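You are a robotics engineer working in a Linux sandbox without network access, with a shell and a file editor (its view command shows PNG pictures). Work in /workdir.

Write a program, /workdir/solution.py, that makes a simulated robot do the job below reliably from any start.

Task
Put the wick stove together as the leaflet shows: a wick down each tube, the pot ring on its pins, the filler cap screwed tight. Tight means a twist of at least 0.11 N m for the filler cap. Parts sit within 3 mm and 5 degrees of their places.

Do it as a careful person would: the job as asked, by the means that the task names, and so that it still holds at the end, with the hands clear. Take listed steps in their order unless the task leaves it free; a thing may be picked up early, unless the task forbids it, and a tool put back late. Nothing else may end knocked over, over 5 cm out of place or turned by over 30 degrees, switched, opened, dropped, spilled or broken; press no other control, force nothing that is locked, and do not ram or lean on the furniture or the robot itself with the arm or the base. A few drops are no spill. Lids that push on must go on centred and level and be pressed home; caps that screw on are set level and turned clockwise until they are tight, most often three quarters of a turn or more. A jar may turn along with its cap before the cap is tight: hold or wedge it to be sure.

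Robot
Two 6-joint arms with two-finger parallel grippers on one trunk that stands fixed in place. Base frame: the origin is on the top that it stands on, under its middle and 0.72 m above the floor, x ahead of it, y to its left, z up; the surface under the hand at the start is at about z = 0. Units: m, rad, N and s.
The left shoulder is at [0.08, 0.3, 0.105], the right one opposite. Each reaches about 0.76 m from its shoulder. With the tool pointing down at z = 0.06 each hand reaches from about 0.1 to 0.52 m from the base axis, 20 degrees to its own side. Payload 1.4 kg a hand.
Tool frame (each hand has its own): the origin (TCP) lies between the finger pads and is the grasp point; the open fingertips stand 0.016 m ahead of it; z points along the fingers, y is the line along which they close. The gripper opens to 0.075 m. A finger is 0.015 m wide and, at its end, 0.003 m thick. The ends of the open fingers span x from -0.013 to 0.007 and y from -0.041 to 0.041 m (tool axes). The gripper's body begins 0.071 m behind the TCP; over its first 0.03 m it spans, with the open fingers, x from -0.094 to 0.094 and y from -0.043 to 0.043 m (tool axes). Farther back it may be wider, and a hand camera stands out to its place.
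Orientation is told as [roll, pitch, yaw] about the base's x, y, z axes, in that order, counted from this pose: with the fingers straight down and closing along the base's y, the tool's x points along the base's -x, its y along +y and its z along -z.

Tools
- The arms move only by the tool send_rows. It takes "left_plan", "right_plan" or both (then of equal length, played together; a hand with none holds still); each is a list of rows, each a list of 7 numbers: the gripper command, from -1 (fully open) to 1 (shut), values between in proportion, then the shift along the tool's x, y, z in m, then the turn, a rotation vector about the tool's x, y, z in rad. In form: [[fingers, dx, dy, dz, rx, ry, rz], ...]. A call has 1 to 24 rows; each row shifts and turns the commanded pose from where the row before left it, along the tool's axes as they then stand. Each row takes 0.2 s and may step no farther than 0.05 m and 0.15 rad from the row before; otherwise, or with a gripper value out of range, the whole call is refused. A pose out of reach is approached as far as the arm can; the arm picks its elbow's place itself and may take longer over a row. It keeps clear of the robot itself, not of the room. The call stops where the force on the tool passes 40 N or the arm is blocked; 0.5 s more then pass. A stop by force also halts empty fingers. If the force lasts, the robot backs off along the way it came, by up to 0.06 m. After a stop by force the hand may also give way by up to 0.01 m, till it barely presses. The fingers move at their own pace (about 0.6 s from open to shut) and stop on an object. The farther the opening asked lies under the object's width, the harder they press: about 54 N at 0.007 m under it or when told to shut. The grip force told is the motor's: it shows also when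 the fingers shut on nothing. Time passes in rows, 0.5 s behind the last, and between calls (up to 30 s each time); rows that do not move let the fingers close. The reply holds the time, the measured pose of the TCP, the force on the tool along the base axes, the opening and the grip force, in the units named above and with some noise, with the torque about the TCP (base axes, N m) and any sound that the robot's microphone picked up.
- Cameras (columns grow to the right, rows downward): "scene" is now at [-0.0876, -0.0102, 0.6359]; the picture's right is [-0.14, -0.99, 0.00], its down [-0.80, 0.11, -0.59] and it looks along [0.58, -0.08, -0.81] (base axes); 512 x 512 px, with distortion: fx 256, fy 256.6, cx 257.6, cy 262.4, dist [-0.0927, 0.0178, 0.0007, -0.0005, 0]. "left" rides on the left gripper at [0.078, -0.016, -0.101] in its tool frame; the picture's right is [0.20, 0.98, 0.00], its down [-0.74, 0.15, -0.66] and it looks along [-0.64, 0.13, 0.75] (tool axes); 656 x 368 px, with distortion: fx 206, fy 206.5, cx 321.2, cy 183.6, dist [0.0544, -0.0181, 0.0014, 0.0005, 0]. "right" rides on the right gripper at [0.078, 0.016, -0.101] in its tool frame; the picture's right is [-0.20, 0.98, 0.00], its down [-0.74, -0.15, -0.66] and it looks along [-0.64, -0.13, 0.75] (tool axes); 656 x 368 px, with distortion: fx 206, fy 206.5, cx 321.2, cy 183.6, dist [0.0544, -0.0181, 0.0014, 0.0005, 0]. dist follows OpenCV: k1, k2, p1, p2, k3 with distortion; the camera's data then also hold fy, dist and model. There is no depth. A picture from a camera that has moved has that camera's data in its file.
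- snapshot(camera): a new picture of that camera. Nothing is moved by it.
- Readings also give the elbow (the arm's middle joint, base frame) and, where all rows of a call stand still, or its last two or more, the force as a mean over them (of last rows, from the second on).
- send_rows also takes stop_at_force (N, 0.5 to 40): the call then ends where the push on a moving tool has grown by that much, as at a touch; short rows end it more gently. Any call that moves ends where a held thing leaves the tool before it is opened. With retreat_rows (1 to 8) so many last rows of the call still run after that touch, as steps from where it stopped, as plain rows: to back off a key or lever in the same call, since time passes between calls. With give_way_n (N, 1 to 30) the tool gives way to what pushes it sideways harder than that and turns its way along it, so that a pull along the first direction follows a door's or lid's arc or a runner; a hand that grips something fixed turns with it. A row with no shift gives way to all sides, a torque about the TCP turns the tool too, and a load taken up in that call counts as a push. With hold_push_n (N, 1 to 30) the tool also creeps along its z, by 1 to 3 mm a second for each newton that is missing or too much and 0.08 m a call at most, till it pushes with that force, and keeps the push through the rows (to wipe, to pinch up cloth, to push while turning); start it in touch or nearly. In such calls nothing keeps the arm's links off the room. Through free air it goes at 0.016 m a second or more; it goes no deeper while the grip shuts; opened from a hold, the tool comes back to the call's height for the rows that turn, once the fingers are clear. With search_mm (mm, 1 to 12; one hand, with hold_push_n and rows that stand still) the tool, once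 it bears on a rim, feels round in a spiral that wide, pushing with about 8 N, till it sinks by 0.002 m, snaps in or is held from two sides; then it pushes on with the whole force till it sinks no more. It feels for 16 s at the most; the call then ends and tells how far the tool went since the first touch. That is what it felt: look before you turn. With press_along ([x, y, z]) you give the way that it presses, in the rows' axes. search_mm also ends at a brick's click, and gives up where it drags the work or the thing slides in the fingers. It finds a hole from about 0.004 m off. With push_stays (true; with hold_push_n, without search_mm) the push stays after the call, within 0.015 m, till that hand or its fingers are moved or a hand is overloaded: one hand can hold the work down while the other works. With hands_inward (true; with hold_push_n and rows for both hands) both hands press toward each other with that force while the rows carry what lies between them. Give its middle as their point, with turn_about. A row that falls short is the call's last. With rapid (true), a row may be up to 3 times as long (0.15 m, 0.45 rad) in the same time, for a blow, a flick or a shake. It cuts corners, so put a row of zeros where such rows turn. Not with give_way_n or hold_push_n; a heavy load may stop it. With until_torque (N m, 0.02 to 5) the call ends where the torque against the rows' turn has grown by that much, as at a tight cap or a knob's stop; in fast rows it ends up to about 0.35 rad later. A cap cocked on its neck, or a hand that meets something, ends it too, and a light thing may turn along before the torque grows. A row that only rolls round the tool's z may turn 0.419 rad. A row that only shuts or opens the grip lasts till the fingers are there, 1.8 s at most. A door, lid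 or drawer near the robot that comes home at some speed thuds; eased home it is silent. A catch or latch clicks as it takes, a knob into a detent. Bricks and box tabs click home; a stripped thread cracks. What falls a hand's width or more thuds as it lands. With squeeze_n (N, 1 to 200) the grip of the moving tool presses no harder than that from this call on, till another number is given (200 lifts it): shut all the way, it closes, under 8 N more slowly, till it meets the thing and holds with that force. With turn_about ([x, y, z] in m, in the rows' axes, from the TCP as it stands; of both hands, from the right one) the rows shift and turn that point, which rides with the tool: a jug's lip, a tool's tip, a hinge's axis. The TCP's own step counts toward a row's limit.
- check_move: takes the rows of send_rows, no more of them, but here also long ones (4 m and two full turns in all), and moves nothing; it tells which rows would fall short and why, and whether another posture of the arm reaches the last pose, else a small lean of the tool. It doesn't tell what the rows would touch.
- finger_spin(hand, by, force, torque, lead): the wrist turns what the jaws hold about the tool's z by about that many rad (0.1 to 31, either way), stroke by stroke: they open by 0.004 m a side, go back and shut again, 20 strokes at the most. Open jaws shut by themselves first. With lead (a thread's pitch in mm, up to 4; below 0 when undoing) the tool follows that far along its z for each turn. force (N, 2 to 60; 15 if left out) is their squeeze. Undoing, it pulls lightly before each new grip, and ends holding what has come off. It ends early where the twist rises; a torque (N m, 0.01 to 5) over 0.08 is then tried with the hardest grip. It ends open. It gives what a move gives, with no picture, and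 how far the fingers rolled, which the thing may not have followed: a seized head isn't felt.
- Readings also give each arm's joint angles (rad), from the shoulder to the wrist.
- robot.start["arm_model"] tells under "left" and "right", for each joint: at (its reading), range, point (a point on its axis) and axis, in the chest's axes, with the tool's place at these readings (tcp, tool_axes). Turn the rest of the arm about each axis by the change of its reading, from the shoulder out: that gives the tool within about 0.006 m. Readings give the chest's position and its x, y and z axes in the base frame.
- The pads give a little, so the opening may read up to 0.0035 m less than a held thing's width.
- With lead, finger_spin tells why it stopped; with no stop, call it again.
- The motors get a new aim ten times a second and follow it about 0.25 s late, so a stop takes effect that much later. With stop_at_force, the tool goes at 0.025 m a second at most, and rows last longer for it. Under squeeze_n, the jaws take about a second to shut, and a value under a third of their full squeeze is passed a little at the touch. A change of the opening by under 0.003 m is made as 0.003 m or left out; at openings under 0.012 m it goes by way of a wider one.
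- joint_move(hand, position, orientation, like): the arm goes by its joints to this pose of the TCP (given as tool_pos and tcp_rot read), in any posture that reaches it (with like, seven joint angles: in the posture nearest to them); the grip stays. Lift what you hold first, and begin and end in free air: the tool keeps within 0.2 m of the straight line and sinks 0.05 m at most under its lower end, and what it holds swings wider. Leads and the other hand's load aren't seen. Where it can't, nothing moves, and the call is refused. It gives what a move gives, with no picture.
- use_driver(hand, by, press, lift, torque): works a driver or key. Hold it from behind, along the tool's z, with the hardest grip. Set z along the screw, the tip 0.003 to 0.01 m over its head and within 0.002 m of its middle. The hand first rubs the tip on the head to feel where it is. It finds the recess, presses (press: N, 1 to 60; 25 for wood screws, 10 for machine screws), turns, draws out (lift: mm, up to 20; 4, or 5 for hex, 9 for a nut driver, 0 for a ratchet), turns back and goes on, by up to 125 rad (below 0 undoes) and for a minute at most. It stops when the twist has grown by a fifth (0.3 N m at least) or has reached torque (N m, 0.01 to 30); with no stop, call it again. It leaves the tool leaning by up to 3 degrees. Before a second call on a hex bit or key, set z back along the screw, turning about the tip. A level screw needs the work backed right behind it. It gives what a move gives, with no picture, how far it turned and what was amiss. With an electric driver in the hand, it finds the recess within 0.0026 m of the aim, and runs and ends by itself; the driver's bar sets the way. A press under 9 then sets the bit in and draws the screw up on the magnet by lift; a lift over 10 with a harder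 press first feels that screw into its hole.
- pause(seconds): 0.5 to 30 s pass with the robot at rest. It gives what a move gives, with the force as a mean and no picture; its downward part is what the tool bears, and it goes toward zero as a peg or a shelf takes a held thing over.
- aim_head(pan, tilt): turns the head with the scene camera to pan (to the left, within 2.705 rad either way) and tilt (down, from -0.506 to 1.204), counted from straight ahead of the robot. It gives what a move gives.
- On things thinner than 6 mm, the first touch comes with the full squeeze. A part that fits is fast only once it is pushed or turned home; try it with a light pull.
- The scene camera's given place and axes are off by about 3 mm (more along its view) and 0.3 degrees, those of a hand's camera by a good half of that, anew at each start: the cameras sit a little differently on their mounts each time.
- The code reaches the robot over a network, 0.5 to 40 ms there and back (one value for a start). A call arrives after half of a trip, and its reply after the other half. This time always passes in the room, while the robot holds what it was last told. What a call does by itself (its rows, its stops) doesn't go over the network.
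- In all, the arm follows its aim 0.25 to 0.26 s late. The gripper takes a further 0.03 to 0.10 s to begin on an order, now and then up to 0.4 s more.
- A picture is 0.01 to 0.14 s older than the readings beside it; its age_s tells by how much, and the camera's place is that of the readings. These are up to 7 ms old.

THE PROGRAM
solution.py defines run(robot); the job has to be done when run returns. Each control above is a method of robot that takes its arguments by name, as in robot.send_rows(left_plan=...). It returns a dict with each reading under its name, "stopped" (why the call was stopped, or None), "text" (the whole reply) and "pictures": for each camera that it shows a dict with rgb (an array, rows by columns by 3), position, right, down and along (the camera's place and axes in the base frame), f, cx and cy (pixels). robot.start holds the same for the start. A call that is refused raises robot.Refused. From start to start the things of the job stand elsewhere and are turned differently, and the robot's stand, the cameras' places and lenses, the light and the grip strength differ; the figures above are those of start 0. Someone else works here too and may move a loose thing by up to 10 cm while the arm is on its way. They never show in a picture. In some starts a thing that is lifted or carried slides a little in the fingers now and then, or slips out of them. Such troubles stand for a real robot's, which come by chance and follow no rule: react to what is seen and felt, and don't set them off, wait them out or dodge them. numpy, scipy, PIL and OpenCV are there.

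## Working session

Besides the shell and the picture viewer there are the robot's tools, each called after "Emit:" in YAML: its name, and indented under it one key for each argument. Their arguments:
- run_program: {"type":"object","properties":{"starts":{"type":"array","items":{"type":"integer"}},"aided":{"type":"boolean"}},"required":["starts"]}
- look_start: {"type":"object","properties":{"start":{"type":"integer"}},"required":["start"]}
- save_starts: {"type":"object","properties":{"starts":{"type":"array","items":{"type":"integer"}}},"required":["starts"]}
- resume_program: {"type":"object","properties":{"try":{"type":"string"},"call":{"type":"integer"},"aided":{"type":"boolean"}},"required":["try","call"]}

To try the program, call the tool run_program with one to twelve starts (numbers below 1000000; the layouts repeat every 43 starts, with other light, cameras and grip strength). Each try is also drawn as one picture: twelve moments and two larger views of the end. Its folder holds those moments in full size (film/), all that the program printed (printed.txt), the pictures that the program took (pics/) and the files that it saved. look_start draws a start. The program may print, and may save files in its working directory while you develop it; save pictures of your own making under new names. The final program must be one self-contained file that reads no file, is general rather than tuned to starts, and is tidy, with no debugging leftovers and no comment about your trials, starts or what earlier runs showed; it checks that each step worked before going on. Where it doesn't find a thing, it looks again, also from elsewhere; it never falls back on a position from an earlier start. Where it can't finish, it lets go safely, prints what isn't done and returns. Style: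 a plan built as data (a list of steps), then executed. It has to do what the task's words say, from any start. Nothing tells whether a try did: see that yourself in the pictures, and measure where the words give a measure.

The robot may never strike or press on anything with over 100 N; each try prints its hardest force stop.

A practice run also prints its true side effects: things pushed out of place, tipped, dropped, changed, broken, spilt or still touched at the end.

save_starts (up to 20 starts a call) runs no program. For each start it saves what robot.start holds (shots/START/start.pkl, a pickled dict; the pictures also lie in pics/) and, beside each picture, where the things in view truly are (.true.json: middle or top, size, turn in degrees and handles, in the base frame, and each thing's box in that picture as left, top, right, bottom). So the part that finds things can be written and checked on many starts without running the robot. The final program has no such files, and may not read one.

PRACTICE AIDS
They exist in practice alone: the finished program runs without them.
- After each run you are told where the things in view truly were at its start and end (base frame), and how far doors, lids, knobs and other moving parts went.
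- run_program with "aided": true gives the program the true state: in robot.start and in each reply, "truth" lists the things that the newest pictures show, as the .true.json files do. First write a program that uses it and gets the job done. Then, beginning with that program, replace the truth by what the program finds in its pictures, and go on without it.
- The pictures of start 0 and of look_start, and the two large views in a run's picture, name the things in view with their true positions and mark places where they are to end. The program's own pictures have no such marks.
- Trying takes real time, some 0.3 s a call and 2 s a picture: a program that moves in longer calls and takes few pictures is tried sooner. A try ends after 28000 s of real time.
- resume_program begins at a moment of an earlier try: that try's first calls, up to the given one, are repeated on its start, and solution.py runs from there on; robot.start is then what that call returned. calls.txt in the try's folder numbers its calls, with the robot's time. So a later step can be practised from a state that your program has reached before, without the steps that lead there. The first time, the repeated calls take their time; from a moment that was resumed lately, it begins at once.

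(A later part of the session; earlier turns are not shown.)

```bash
cd /workdir; ls -la . src dev runs; cat src/a_geometry.py src/d_arm.py
```

```text
.:
total 48
drwxr-xr-x  9 agent agent 4096 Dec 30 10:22 .
drwxr-xr-x 22 root  root  4096 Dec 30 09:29 ..
drwxr-xr-x  2 agent agent 4096 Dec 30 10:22 dev
drwxr-xr-x  2 agent agent 4096 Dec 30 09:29 pics
drwxr-xr-x  7 agent agent 4096 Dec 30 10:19 runs
drwxr-xr-x 48 agent agent 4096 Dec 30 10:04 shots
-rw-r--r--  1 agent agent 4138 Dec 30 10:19 solution.py
drwxr-xr-x  2 agent agent 4096 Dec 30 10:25 src
drwxr-xr-x  3 agent agent 4096 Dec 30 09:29 start0
-rw-r--r--  1 agent agent  710 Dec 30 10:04 tab.py
drwxr-xr-x  2 agent agent 4096 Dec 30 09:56 view

dev:
total 60
drwxr-xr-x 2 agent agent 4096 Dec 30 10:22 .
drwxr-xr-x 9 agent agent 4096 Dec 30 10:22 ..
-rw-r--r-- 1 agent agent 3564 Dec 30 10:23 ba.pkl
-rw-r--r-- 1 agent agent 6033 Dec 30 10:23 ba.py
-rw-r--r-- 1 agent agent 3474 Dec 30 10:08 base0.py
-rw-r--r-- 1 agent agent 5779 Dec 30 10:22 core0.py
-rw-r--r-- 1 agent agent  664 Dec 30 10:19 exp.py
-rw-r--r-- 1 agent agent  638 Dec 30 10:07 kin0.py
-rw-r--r-- 1 agent agent  784 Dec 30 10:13 ml.py
-rw-r--r-- 1 agent agent  700 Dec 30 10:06 mont.py
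-rw-r--r-- 1 agent agent 1986 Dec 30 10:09 survey.py
-rw-r--r-- 1 agent agent  607 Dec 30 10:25 t.py
-rw-r--r-- 1 agent agent 2750 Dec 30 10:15 vis0.py

runs:
total 28
drwxr-xr-x 7 agent agent 4096 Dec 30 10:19 .
drwxr-xr-x 9 agent agent 4096 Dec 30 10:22 ..
drwxr-xr-x 3 agent agent 4096 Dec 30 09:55 002_start1
drwxr-xr-x 4 agent agent 4096 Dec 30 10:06 005_start1
drwxr-xr-x 4 agent agent 4096 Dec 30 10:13 006_start4
drwxr-xr-x 4 agent agent 4096 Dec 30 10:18 007_start4
drwxr-xr-x 4 agent agent 4096 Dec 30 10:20 008_start4

src:
total 20
drwxr-xr-x 2 agent agent 4096 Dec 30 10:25 .
drwxr-xr-x 9 agent agent 4096 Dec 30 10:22 ..
-rw-r--r-- 1 agent agent 2581 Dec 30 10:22 a_geometry.py
-rw-r--r-- 1 agent agent 5252 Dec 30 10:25 d_arm.py
import cv2
import numpy as np
from scipy.optimize import least_squares
from scipy.spatial.transform import Rotation

# ======================================================================================
# Geometry. A pose is a 4 x 4 matrix; lengths are in m, angles in rad.
# ======================================================================================

UP = np.array([0.0, 0.0, 1.0])
DEG = np.pi / 180


def rot(vector):
    return cv2.Rodrigues(np.asarray(vector, float))[0]


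def rot_vector(matrix):
    return Rotation.from_matrix(matrix).as_rotvec()


def rot_x(angle):
    return rot([angle, 0, 0])


def rot_y(angle):
    return rot([0, angle, 0])


def rot_z(angle):
    return rot([0, 0, angle])


def pose_of(axes=None, place=(0, 0, 0)):
    pose = np.eye(4)
    if axes is not None:
        pose[:3, :3] = axes
    pose[:3, 3] = place
    return pose


def inverse(pose):
    return pose_of(pose[:3, :3].T, -pose[:3, :3].T @ pose[:3, 3])


def carry(pose, points):
    return np.asarray(points, float) @ pose[:3, :3].T + pose[:3, 3]


def shifted(pose, by):
    return pose_of(pose[:3, :3], pose[:3, 3] + by)


def turned(pose, vector, about=None):
    """The pose turned by a rotation vector (outer axes) about a point, or its own origin."""
    about = pose[:3, 3] if about is None else np.asarray(about, float)
    turn = rot(vector)
    return pose_of(turn @ pose[:3, :3], about + turn @ (pose[:3, 3] - about))


def nudged(pose, step, about=None):
    """The pose shifted by step[:3] and turned by step[3:6], in the outer axes."""
    return shifted(turned(pose, step[3:6], about), step[:3])


def gap(start, end):
    """The step that nudges one pose onto another."""
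    return np.r_[end[:3, 3] - start[:3, 3], rot_vector(end[:3, :3] @ start[:3, :3].T)]


def length(vector):
    return float(np.linalg.norm(vector))


def unit(vectors):
    vectors = np.asarray(vectors, float)
    return vectors / np.maximum(np.linalg.norm(vectors, axis=-1, keepdims=True), 1e-12)


def heading(angle):
    angle = np.asarray(angle, float)
    return np.stack([np.cos(angle), np.sin(angle), np.zeros_like(angle)], -1)


def wrapped(angle, period=2 * np.pi):
    return (angle + period / 2) % period - period / 2


def swing(start, end):
    """The shortest rotation vector that takes one direction to another."""
    axis = np.cross(start, end)
    return unit(axis) * np.arctan2(length(axis), np.dot(start, end))


def tilt_of(pose):
    return float(np.arccos(np.clip(pose[2, 2], -1, 1)))


def yaw_of(pose):
    return float(np.arctan2(pose[1, 0], pose[0, 0]))
# ======================================================================================
# The arms: kinematics and the room that they take up.
# ======================================================================================

SIDES = {"left": 1.0, "right": -1.0}
TOOL_DOWN = np.diag([-1.0, 1.0, -1.0])
JOINT_RANGE = np.array([[-2.583, 3.019], [-1.536, 2.059], [0.035, 3.054],
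                        [-1.536, 1.536], [0.035, 3.107], [-2.059, 2.059]])
UPPER_ARM, FOREARM, WRIST_DROP = 0.264, np.array([0.245, 0.0, 0.06]), 0.074
TCP_FROM_WRIST = np.array([0.044, 0.0, 0.1663])
FULL_OPENING = 0.075


def arm_foot(side):
    return np.array([0.06, 0.3 * SIDES[side], 0.105])


def tool_axes(yaw, lean, roll=0.0):
    """Fingers leaning from straight down toward the heading yaw, rolled about their length."""
    return rot_z(yaw) @ rot_y(-lean) @ rot_z(roll) @ TOOL_DOWN


def links(side, joints):
    """The shoulder, elbow, forearm end and wrist, the six joints' axes, and the tool's pose."""
    sign = SIDES[side]
    plane = rot_z(-sign * joints[0])
    shoulder = arm_foot(side) + 0.02 * plane[:, 0]
    elbow = shoulder + plane @ rot_y(joints[1]) @ (UPPER_ARM * UP)
    end = elbow + plane @ rot_y(joints[1] + joints[2] - np.pi / 2) @ FOREARM
    pitched = plane @ rot_y(joints[1] + joints[2] + joints[3] - np.pi)
    wrist = end - WRIST_DROP * pitched[:, 2]
    axes = pitched @ rot_x(sign * (joints[4] - np.pi / 2)) @ rot_z(sign * joints[5]) @ TOOL_DOWN
    joint_axes = np.array([-sign * UP, plane[:, 1], plane[:, 1], plane[:, 1],
                           sign * pitched[:, 0], -sign * axes[:, 2]])
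    return np.array([shoulder, elbow, end, wrist]), joint_axes, pose_of(axes, wrist + axes @ TCP_FROM_WRIST)


def tool_at(side, joints):
    return links(side, joints)[2]


def joints_for(side, tool):
    """The joint angles that give a tool pose, or None where it is out of reach."""
    sign = SIDES[side]
    wrist = tool[:3, 3] - tool[:3, :3] @ TCP_FROM_WRIST - arm_foot(side)
    bearing = np.arctan2(wrist[1], wrist[0])
    rest = rot_z(-bearing) @ tool[:3, :3] @ TOOL_DOWN
    pitch = np.arctan2(rest[0, 2], rest[2, 2])
    out = np.hypot(wrist[0], wrist[1]) - 0.02 + WRIST_DROP * np.sin(pitch)
    up = wrist[2] + WRIST_DROP * np.cos(pitch)
    span = np.hypot(out, up)
    cosine = (UPPER_ARM ** 2 + span ** 2 - FOREARM @ FOREARM) / (2 * UPPER_ARM * span)
    if abs(cosine) > 1:
        return None
    shoulder = np.arctan2(out, up) - np.arccos(cosine)
    rise = np.arctan2(up - UPPER_ARM * np.cos(shoulder), out - UPPER_ARM * np.sin(shoulder))
    elbow = np.arctan2(FOREARM[2], FOREARM[0]) - rise - shoulder + np.pi / 2
    return np.array([-sign * bearing, shoulder, elbow, pitch - shoulder - elbow + np.pi,
                     np.pi / 2 - sign * np.arcsin(np.clip(rest[1, 2], -1, 1)),
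                     sign * np.arctan2(rest[1, 0], rest[1, 1])])


def joint_room(joints):
    """How far the nearest joint is from its end; below zero if the pose can't be taken."""
    if joints is None:
        return -1.0
    return float(min((joints - JOINT_RANGE[:, 0]).min(), (JOINT_RANGE[:, 1] - joints).min()))


def finger_section(z):
    """A finger's span in the tool's x, and its thickness, at a place along the tool's z."""
    back = np.interp(z, [-0.07, -0.06, 0.012, 0.019], [-0.088, -0.07, -0.012, -0.005])
    front = np.interp(z, [-0.07, 0.012, 0.019], [0.009, 0.007, 0.004])
    return back, front, np.interp(z, [-0.052, -0.01, 0.019], [0.025, 0.007, 0.003])


def _finger_balls():
    balls = []
    for z in (0.0165, 0.012, 0.006, 0.0, -0.007, -0.014, -0.022, -0.031, -0.042, -0.056):
        back, front, thick = finger_section(z)
        count = int(np.ceil((front - back - thick) / max(0.005, 0.7 * thick))) + 1
        balls += [(x, thick / 2, z, thick / 2) for x in np.linspace(back + thick / 2, front - thick / 2, count)]
    return np.array(balls)


def _palm_balls(side):
    balls = [(x, y, -0.08, 0.013) for x in np.linspace(-0.083, -0.003, 5) for y in (-0.032, -0.011, 0.011, 0.032)]
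    balls += [(-0.044, 0, z, 0.035) for z in (-0.115, -0.14, -0.165, -0.19)]
    camera = np.array([0.086, -0.018 * SIDES[side], -0.11])
    balls += [(*(camera + share * (np.array([-0.012, 0, -0.125]) - camera)), 0.008) for share in (0.25, 0.4, 0.55, 0.7, 0.85)]
    return np.array(balls + [(*camera, 0.02)])


FINGER_BALLS = _finger_balls()
PALM_BALLS = {side: _palm_balls(side) for side in SIDES}


def finger_balls(opening):
    one = FINGER_BALLS + [0, opening / 2, 0, 0]
    return np.vstack([one, one * [1, -1, 1, 1]])


def carry_balls(pose, balls):
    return np.c_[carry(pose, balls[:, :3]), balls[:, 3]]


def link_balls(side, joints):
    """Balls (x, y, z, radius) along the upper arm, and along the forearm and wrist."""
    (shoulder, elbow, end, wrist), joint_axes, _ = links(side, joints)
    share = np.linspace(0, 1, 7)[:, None]
    upper = np.c_[shoulder + share * (elbow - shoulder), [0.05, 0.04, 0.036, 0.036, 0.038, 0.045, 0.052]]
    knee = elbow + 0.06 * unit(np.cross(end - elbow, joint_axes[1]))
    fore = np.c_[knee + share * (end - knee), [0.05, 0.04, 0.034, 0.032, 0.032, 0.036, 0.042]]
    return upper, np.vstack([fore, np.r_[wrist + 0.055 * SIDES[side] * joint_axes[4], 0.038]])
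```

```bash
cd /workdir; cat dev/base0.py dev/survey.py dev/core0.py dev/exp.py
```

```text
import numpy as np, cv2, pickle, time
from scipy.spatial.transform import Rotation as Rot
R0=np.diag([-1.,1,-1])
def rpy2R(r): return Rot.from_euler('xyz',r).as_matrix()@R0
def R2rpy(R): return Rot.from_matrix(R@R0).as_euler('xyz')
def rv(v): return Rot.from_rotvec(v).as_matrix()
def logR(R): return Rot.from_matrix(R).as_rotvec()
def Rz(a): return rv([0,0,a])
def Ry(a): return rv([0,a,0])
def Rx(a): return rv([a,0,0])
def pose(r,h): return np.array(r[h+'_tool_pos']),rpy2R(r[h+'_tcp_rot'])
def rows_between(p0,Ra,p1,Rb,g,step=0.03,rstep=0.12):
    w=logR(Ra.T@Rb); n=int(max(1,np.ceil(np.linalg.norm(p1-p0)/step),np.ceil(np.linalg.norm(w)/rstep)))
    rows=[];R=Ra
    for i in range(n):
        rows.append([g,*map(float,R.T@(p1-p0)/n),*map(float,w/n)]); R=R@rv(w/n)
    return rows
def brief(r,h): return f"t={r['time']} p={r[h+'_tool_pos']} r={r[h+'_tcp_rot']} F={r[h+'_force']} q={r[h+'_joint angles']} w={r[h+'_gripper_width']} st={r['stopped']}"
SIDE={'left':1.,'right':-1.}
LIM=np.array([[-2.583,3.019],[-1.536,2.059],[0.035,3.054],[-1.536,1.536],[0.035,3.107],[-2.059,2.059]])
FORE=np.hypot(0.245,0.06); FANG=np.arctan2(0.06,0.245)
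def ik(h,p,R):
    s=SIDE[h]; W=p-0.1663*R[:,2]-0.044*R[:,0]
    d=W-np.array([0.06,0.3*s,0.105]); a=np.arctan2(d[1],d[0])
    M=Rz(-a)@R@R0
    phi=-np.arcsin(np.clip(M[1,2],-1,1)); th=np.arctan2(M[0,2],M[2,2]); psi=np.arctan2(M[1,0],M[1,1])
    r=np.hypot(d[0],d[1])-0.02+0.074*np.sin(th); z=d[2]+0.074*np.cos(th)
    L=np.hypot(r,z); c=(0.264**2+L*L-FORE**2)/(2*0.264*L)
    if abs(c)>1: return None
    q2=np.arctan2(r,z)-np.arccos(c)
    fr,fz=r-0.264*np.sin(q2),z-0.264*np.cos(q2)
    q3=FANG-np.arctan2(fz,fr)-q2+np.pi/2
    return np.array([-s*a,q2,q3,th-q2-q3+np.pi,np.pi/2+s*phi,s*psi])
def margin(h,p,R):
    q=ik(h,np.asarray(p,float),R)
    return -1 if q is None else min((q-LIM[:,0]).min(),(LIM[:,1]-q).min())
def toolR(yaw,lean,roll=0): return Rz(yaw)@Ry(-lean)@Rz(roll)@R0
def fk(h,q):
    s=SIDE[h]; A=Rz(-s*q[0]); th=q[1]+q[2]+q[3]-np.pi
    S=np.array([0.06,0.3*s,0.105])+A@[0.02,0,0]
    E=S+A@Ry(q[1])@[0,0,0.264]; J=E+A@Ry(q[1]+q[2]-np.pi/2)@[0.245,0,0.06]
    W=J+A@Ry(th)@[0,0,-0.074]
    R=A@Ry(th)@Rx(s*(q[4]-np.pi/2))@Rz(s*q[5])@R0
    return W+0.1663*R[:,2]+0.044*R[:,0],R
class Mover:
    def __init__(s,robot):
        s.robot=robot; s.r=robot.start; s.cmd={h:pose(s.r,h) for h in SIDE}; s.g={h:-1 for h in SIDE}; s.log=[]
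    def send(s,h,rows,**k):
        for i in range(0,len(rows),24):
            s.r=s.robot.send_rows(**{h+'_plan':rows[i:i+24]},**k)
            if s.r['stopped']: print('STOP',s.r['stopped']); break
        return s.r
    def line(s,h,p,R,**k):
        p=np.array(p,float); p0,Ra=s.cmd[h]
        r=s.send(h,rows_between(p0,Ra,p,R,s.g[h]),**k); s.cmd[h]=(p,R); return r
    def joint(s,h,p,R):
        p=np.array(p,float); p0,Ra=s.cmd[h]; q0=ik(h,p0,Ra); q1=ik(h,p,R)
        assert margin(h,p,R)>0,(h,p,q1)
        n=int(np.abs(q1-q0).max()/0.09)+1; rows=[]
        for i in range(1,n+1):
            pi,Ri=fk(h,q0+(q1-q0)*i/n); rows+=rows_between(p0,Ra,pi,Ri,s.g[h],0.045,0.14); p0,Ra=pi,Ri
        r=s.send(h,rows); s.cmd[h]=(p,R); return r
    def snap(s,c):
        r=s.robot.pause(seconds=0.5); s.r=r
        o=s.robot.snapshot(camera=c); 
        s.log.append(dict(cam=c,pic=o['pictures'][c],r={k:v for k,v in r.items() if k not in('pictures',)},truth=o.get('truth'),cmd=dict(s.cmd))); return o['pictures'][c]
    def save(s): pickle.dump(s.log,open('log.pkl','wb'))
def look_pose(h,X,D,yaw,lean,roll,ang=0.33):
    R=toolR(yaw,lean,roll); C=np.array([0.078,-0.016*SIDE[h],-0.101])
    d=np.array([-np.sin(ang),0.08*SIDE[h],np.cos(ang)])
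    return np.array(X)-R@(C+D*d),R
def bearing(h,X): return np.arctan2(X[1]-0.3*SIDE[h],X[0]-0.06)
def plan_views(things):
    T={}
    for o in things: T.setdefault(o['name'],o)
    tank=np.array(T['stove tank']['centre'])+[0,0.0205,0]
    V={'left':[],'right':[]}
    for h in SIDE:
        b=bearing(h,tank)
        for dy,lean,roll,D,z in [(0,0.45,0,0.24,0.1),(0.4,0.5,0,0.22,0.1),(-0.4,0.5,0,0.22,0.1),(0,0.4,0.7,0.22,0.1),(0,0.4,-0.7,0.22,0.1),(0,0.5,1.5,0.22,0.1),(0,0.5,-1.5,0.22,0.1),(0,0.8,0,0.26,0.14),(0.3,0.9,0,0.26,0.14),(-0.3,0.9,0,0.26,0.14),(0,0.6,0,0.3,0.12)]:
            V[h].append(look_pose(h,[tank[0],tank[1],z+0.03],D,b+dy,lean,roll))
    for h,n in [('left','waxed wick'),('left','inner sleeve'),('left','outer sleeve'),('left','wind shield'),('right','pot ring'),('right','filler cap'),('right','flame spreader'),('right','neck')]:
        X=np.array(T[n]['centre']) if n!='neck' else tank+[0,-0.13,-0.04]
        if n=='waxed wick': X=X+[0.04,-0.02,0]
        b=bearing(h,X); D={'filler cap':0.14,'flame spreader':0.14,'waxed wick':0.18,'neck':0.19}.get(n,0.2)
        for dy,lean,roll in [(0,0.3,0),(0,0.3,1.2),(0,0.3,-1.2),(0,0.65,0)]:
            V[h].append(look_pose(h,X,D,b+dy,lean,roll))
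    return V
def run(robot):
    m=Mover(robot); V=plan_views(robot.start['truth'])
    for h in SIDE:
        home=(np.array([0.36,0.3*SIDE[h],0.26]),toolR(0,0.6))
        m.line(h,m.cmd[h][0]+[0,0,0.05],toolR(0,0.3)); m.joint(h,*home)
    for h in SIDE:
        home=(np.array([0.36,0.3*SIDE[h],0.26]),toolR(0,0.6))
        for k,(p,R) in enumerate(V[h]):
            if margin(h,p,R)<0.02: print('skip',h,k,p); continue
            if k>=11: m.joint(h,*home)
            m.joint(h,p,R); m.snap(h); print(h,k,len(m.log)-1,brief(m.r,h))
        m.joint(h,*home)
    m.snap('scene'); m.save()
import sys,pickle
exec(open('/workdir/src/a_geometry.py').read())
from PIL import Image
np.set_printoptions(precision=4,suppress=True,linewidth=200)
DARK,TEAL,RED,BRASS,HOLE,PALE,GREY,ANY=range(8)
def likeness(rgb):
    r,g,b=np.moveaxis(np.log(np.maximum(rgb,0)+8.),-1,0)
    return np.stack([-np.maximum(np.maximum(r,g),b),(g+b)/2-r,r-g,g-b,-b,b,-2*np.abs(r-b)],-1)
class Picture:
    def __init__(s,shot):
        s.told=pose_of(Rotation.from_matrix(np.c_[shot['right'],shot['down'],shot['along']]).as_matrix(),shot['position'])
        s.raw=shot['rgb']; s.rgb=cv2.GaussianBlur(shot['rgb'].astype(np.float32),(0,0),0.6)
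        s.K=np.array([[shot['f'],0,shot['cx']],[0,shot['fy'],shot['cy']],[0,0,1.]]); s.d=np.array(shot['dist'],float)
    def pixels(s,c):
        z=np.maximum(c[...,2],1e-3); x=c[...,0]/z; y=c[...,1]/z; r2=np.minimum(x*x+y*y,4); k1,k2,p1,p2,_=s.d
        k=1+k1*r2+k2*r2*r2
        return np.stack([s.K[0,0]*(x*k+2*p1*x*y+p2*(r2+2*x*x))+s.K[0,2],s.K[1,1]*(y*k+p1*(r2+2*y*y)+2*p2*x*y)+s.K[1,2]],-1)
    def inside(s,uv,m=4): return (uv[...,0]>m)&(uv[...,1]>m)&(uv[...,0]<s.rgb.shape[1]-1-m)&(uv[...,1]<s.rgb.shape[0]-1-m)
    def marks(s,uv,n,look,reach,K=3):
        d=np.arange(-reach-2.5,reach+2.51,0.5); t=n[:,::-1]*[1,-1]
        prof=0
        for a in (-1,0,1):
            g=(uv[:,None]+d[None,:,None]*n[:,None]+a*t[:,None]).astype(np.float32)
            prof=prof+cv2.remap(s.rgb,g[...,0],g[...,1],cv2.INTER_CUBIC,borderMode=cv2.BORDER_REPLICATE)/3
        gr=np.linalg.norm(prof[:,5:-3]-prof[:,3:-5],axis=-1)
        Lk=likeness(prof); diff=Lk[:,:-8]-Lk[:,8:]
        lg=np.log(np.maximum(prof,0)+8); anyd=np.abs(lg[:,:-8]-lg[:,8:]).max(-1)
        diff=np.concatenate([diff,anyd[...,None]],-1)[np.arange(len(uv)),:,look][:,1:-1]
        a,b,c=gr[:,:-2],gr[:,1:-1],gr[:,2:]
        peak=(b>=a)&(b>c); pos=d[5:-5]+0.25*(a-c)/np.minimum(a-2*b+c,-1e-6)
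        st=np.where(peak,np.tanh(np.maximum(diff-0.04,0)/0.3)*np.tanh(b/6),0)
        k=np.argsort(-st,1)[:,:K]
        return np.take_along_axis(np.clip(pos,-99,99),k,1),np.take_along_axis(st,k,1)
def pack(p,t,o,look,ok=True):
    p=np.asarray(p,float); n=len(p)
    return np.c_[p,np.broadcast_to(t,(n,3)),np.broadcast_to(o,(n,3)),np.full(n,look),np.broadcast_to(ok,n)]
def rim(c,r,n,look,out=1,up=0,ok=True):
    h=heading((np.arange(n)+0.5)*2*np.pi/n)
    return pack(np.asarray(c)+r*h,np.cross(UP,h),out*h+up*UP,look,ok)
def rim_outline(eye,c,r,n,look,up):
    e=rim(c,r,n,look,1,up); v=eye-e[:,:3]; h=unit(e[:,:3]-c)
    e[:,10]=((v*h).sum(1)>0)!=(v[:,2]*up>0); return e
def flanks(eye,c,r,z0,z1,n,look):
    d=eye[:2]-np.asarray(c)[:2]; a=np.arctan2(d[1],d[0]); b=np.arccos(min(r/length(d),1)); out=[]
    for s in (-1,1):
        h=heading(a+s*b); z=z0+(np.arange(n)+0.5)/n*(z1-z0)
        out.append(pack(np.r_[c[:2],0]+r*h+z[:,None]*UP,UP,h,look))
    return np.vstack(out)
def hidden(P,eye,tubes,slack=0.0008):
    v=eye-P; L=np.linalg.norm(v,axis=1); v=v/L[:,None]; hid=np.zeros(len(P),bool)
    a=(v[:,:2]**2).sum(1)+1e-12; vz=np.where(np.abs(v[:,2])<1e-9,1e-9,v[:,2])
    for x,y,ri,ro,z0,z1 in tubes:
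        q=P[:,:2]-[x,y]; b=(q*v[:,:2]).sum(1); c=(q*q).sum(1)
        def span(r):
            D=b*b-a*(c-r*r); s=np.sqrt(np.maximum(D,0)); return np.where(D>0,(-b-s)/a,np.inf),np.where(D>0,(-b+s)/a,-np.inf)
        t0,t1=span(ro-slack); ta,tb=(z0+slack-P[:,2])/vz,(z1-slack-P[:,2])/vz
        lo=np.maximum(np.maximum(t0,np.minimum(ta,tb)),0.001); hi=np.minimum(np.minimum(t1,np.maximum(ta,tb)),L)
        hit=lo<hi
        if ri>0:
            u0,u1=span(ri+slack); hit&=~((u0<=lo)&(hi<=u1))
        hid|=hit
    return hid
def image_edges(pic,T,E):
    c=carry(T,E[:,:3]); uv=pic.pixels(c)
    t=unit(pic.pixels(c+1e-4*E[:,3:6]@T[:3,:3].T)-uv); o=pic.pixels(c+1e-4*E[:,6:9]@T[:3,:3].T)-uv
    n=t[:,::-1]*[1,-1]; n*=np.where((n*o).sum(1)<0,-1,1)[:,None]
    return uv,n,(c[:,2]>0.02)&pic.inside(uv)
def finger_mask(pic,h,w=0.075):
    from base0 import SIDE
    return None
def draw(pic,uv,scale=2,crop=None,col=(255,0,255),im=None):
    x0,y0,x1,y1=crop or (0,0,pic.raw.shape[1],pic.raw.shape[0])
    if im is None: im=cv2.resize(np.ascontiguousarray(pic.raw[y0:y1,x0:x1]),None,fx=scale,fy=scale,interpolation=cv2.INTER_CUBIC)
    for p in uv:
        u=(np.asarray(p)-[x0,y0]+0.5)*scale-0.5
        if np.abs(u).max()<1e4: cv2.circle(im,(int(round(u[0])),int(round(u[1]))),1,col,-1)
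    return im
def tile(ims,cols,out='/workdir/view/a.png'):
    h=max(i.shape[0] for i in ims);w=max(i.shape[1] for i in ims); W=np.zeros((h*((len(ims)+cols-1)//cols),w*cols,3),np.uint8)
    for k,i in enumerate(ims): W[(k//cols)*h:(k//cols)*h+i.shape[0],(k%cols)*w:(k%cols)*w+i.shape[1]]=i
    Image.fromarray(W).save(out)
def coarse(pic,place,E,sigma,n=4000,seed=0):
    """place(x)->T cam<-part"""
    rng=np.random.default_rng(seed); k=len(sigma); uv,nn,ok=image_edges(pic,place(np.zeros(k)),E); E=E[ok&(E[:,9]!=ANY)]
    uv,nn,ok=image_edges(pic,place(np.zeros(k)),E)
    J=np.stack([(pic.pixels(carry(place(np.eye(k)[j]*sigma[j]*0.01),E[:,:3]))-uv)*100 for j in range(k)],-1)
    Lk=likeness(pic.rgb); look=E[:,9].astype(int); H,W=Lk.shape[:2]
    pop=rng.normal(size=(n,k))
    for blur,keep,spread in [(3,60,0.25),(2,30,0.12),(1.5,15,0.06),(1.2,1,0)]:
        B=np.stack([cv2.GaussianBlur(np.ascontiguousarray(Lk[...,i]),(0,0),blur*0.6) for i in range(7)],-1)
        p=uv[None]+np.einsum('nij,mj->mni',J,pop)
        def at(q):
            q=np.rint(q).astype(int); return B[np.clip(q[...,1],0,H-1),np.clip(q[...,0],0,W-1),look]
        sc=np.tanh((at(p-blur*nn)-at(p+blur*nn))/0.5).sum(1)-0.5*(pop**2).sum(1)
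        best=pop[np.argsort(-sc)[:keep]]
        pop=np.vstack([best,np.repeat(best,n//keep//2,0)+rng.normal(size=(keep*(n//keep//2),k))*spread])
    return best[0]*sigma
POSES=[([0.50,-0.08,0.41],toolR(-0.1,1.45,0)),([0.50,-0.08,0.43],toolR(-0.1,1.45,1.57)),([0.50,-0.08,0.43],toolR(-0.1,1.45,-1.57)),([0.56,-0.08,0.43],toolR(-0.1,1.45,0)),([0.42,-0.02,0.40],toolR(1.5,1.45,0))]
def run(robot):
    m=Mover(robot)
    for h in SIDE:
        m.line(h,m.cmd[h][0]+[0,0,0.05],toolR(0,0.3)); m.joint(h,[0.40,0.3*SIDE[h],0.33],toolR(0,1.2))
    m.g['left']=1
    m.joint('left',[0.40,0.09,0.39],toolR(-1.5,1.6))
    for g in [-1,1]:
      m.g['right']=g
      for p,R in POSES:
        if margin('right',p,R)<0.02: print('skip',p); continue
        m.joint('right',p,R); m.snap('left'); print(len(m.log)-1,brief(m.r,'right'))
    m.save()
```

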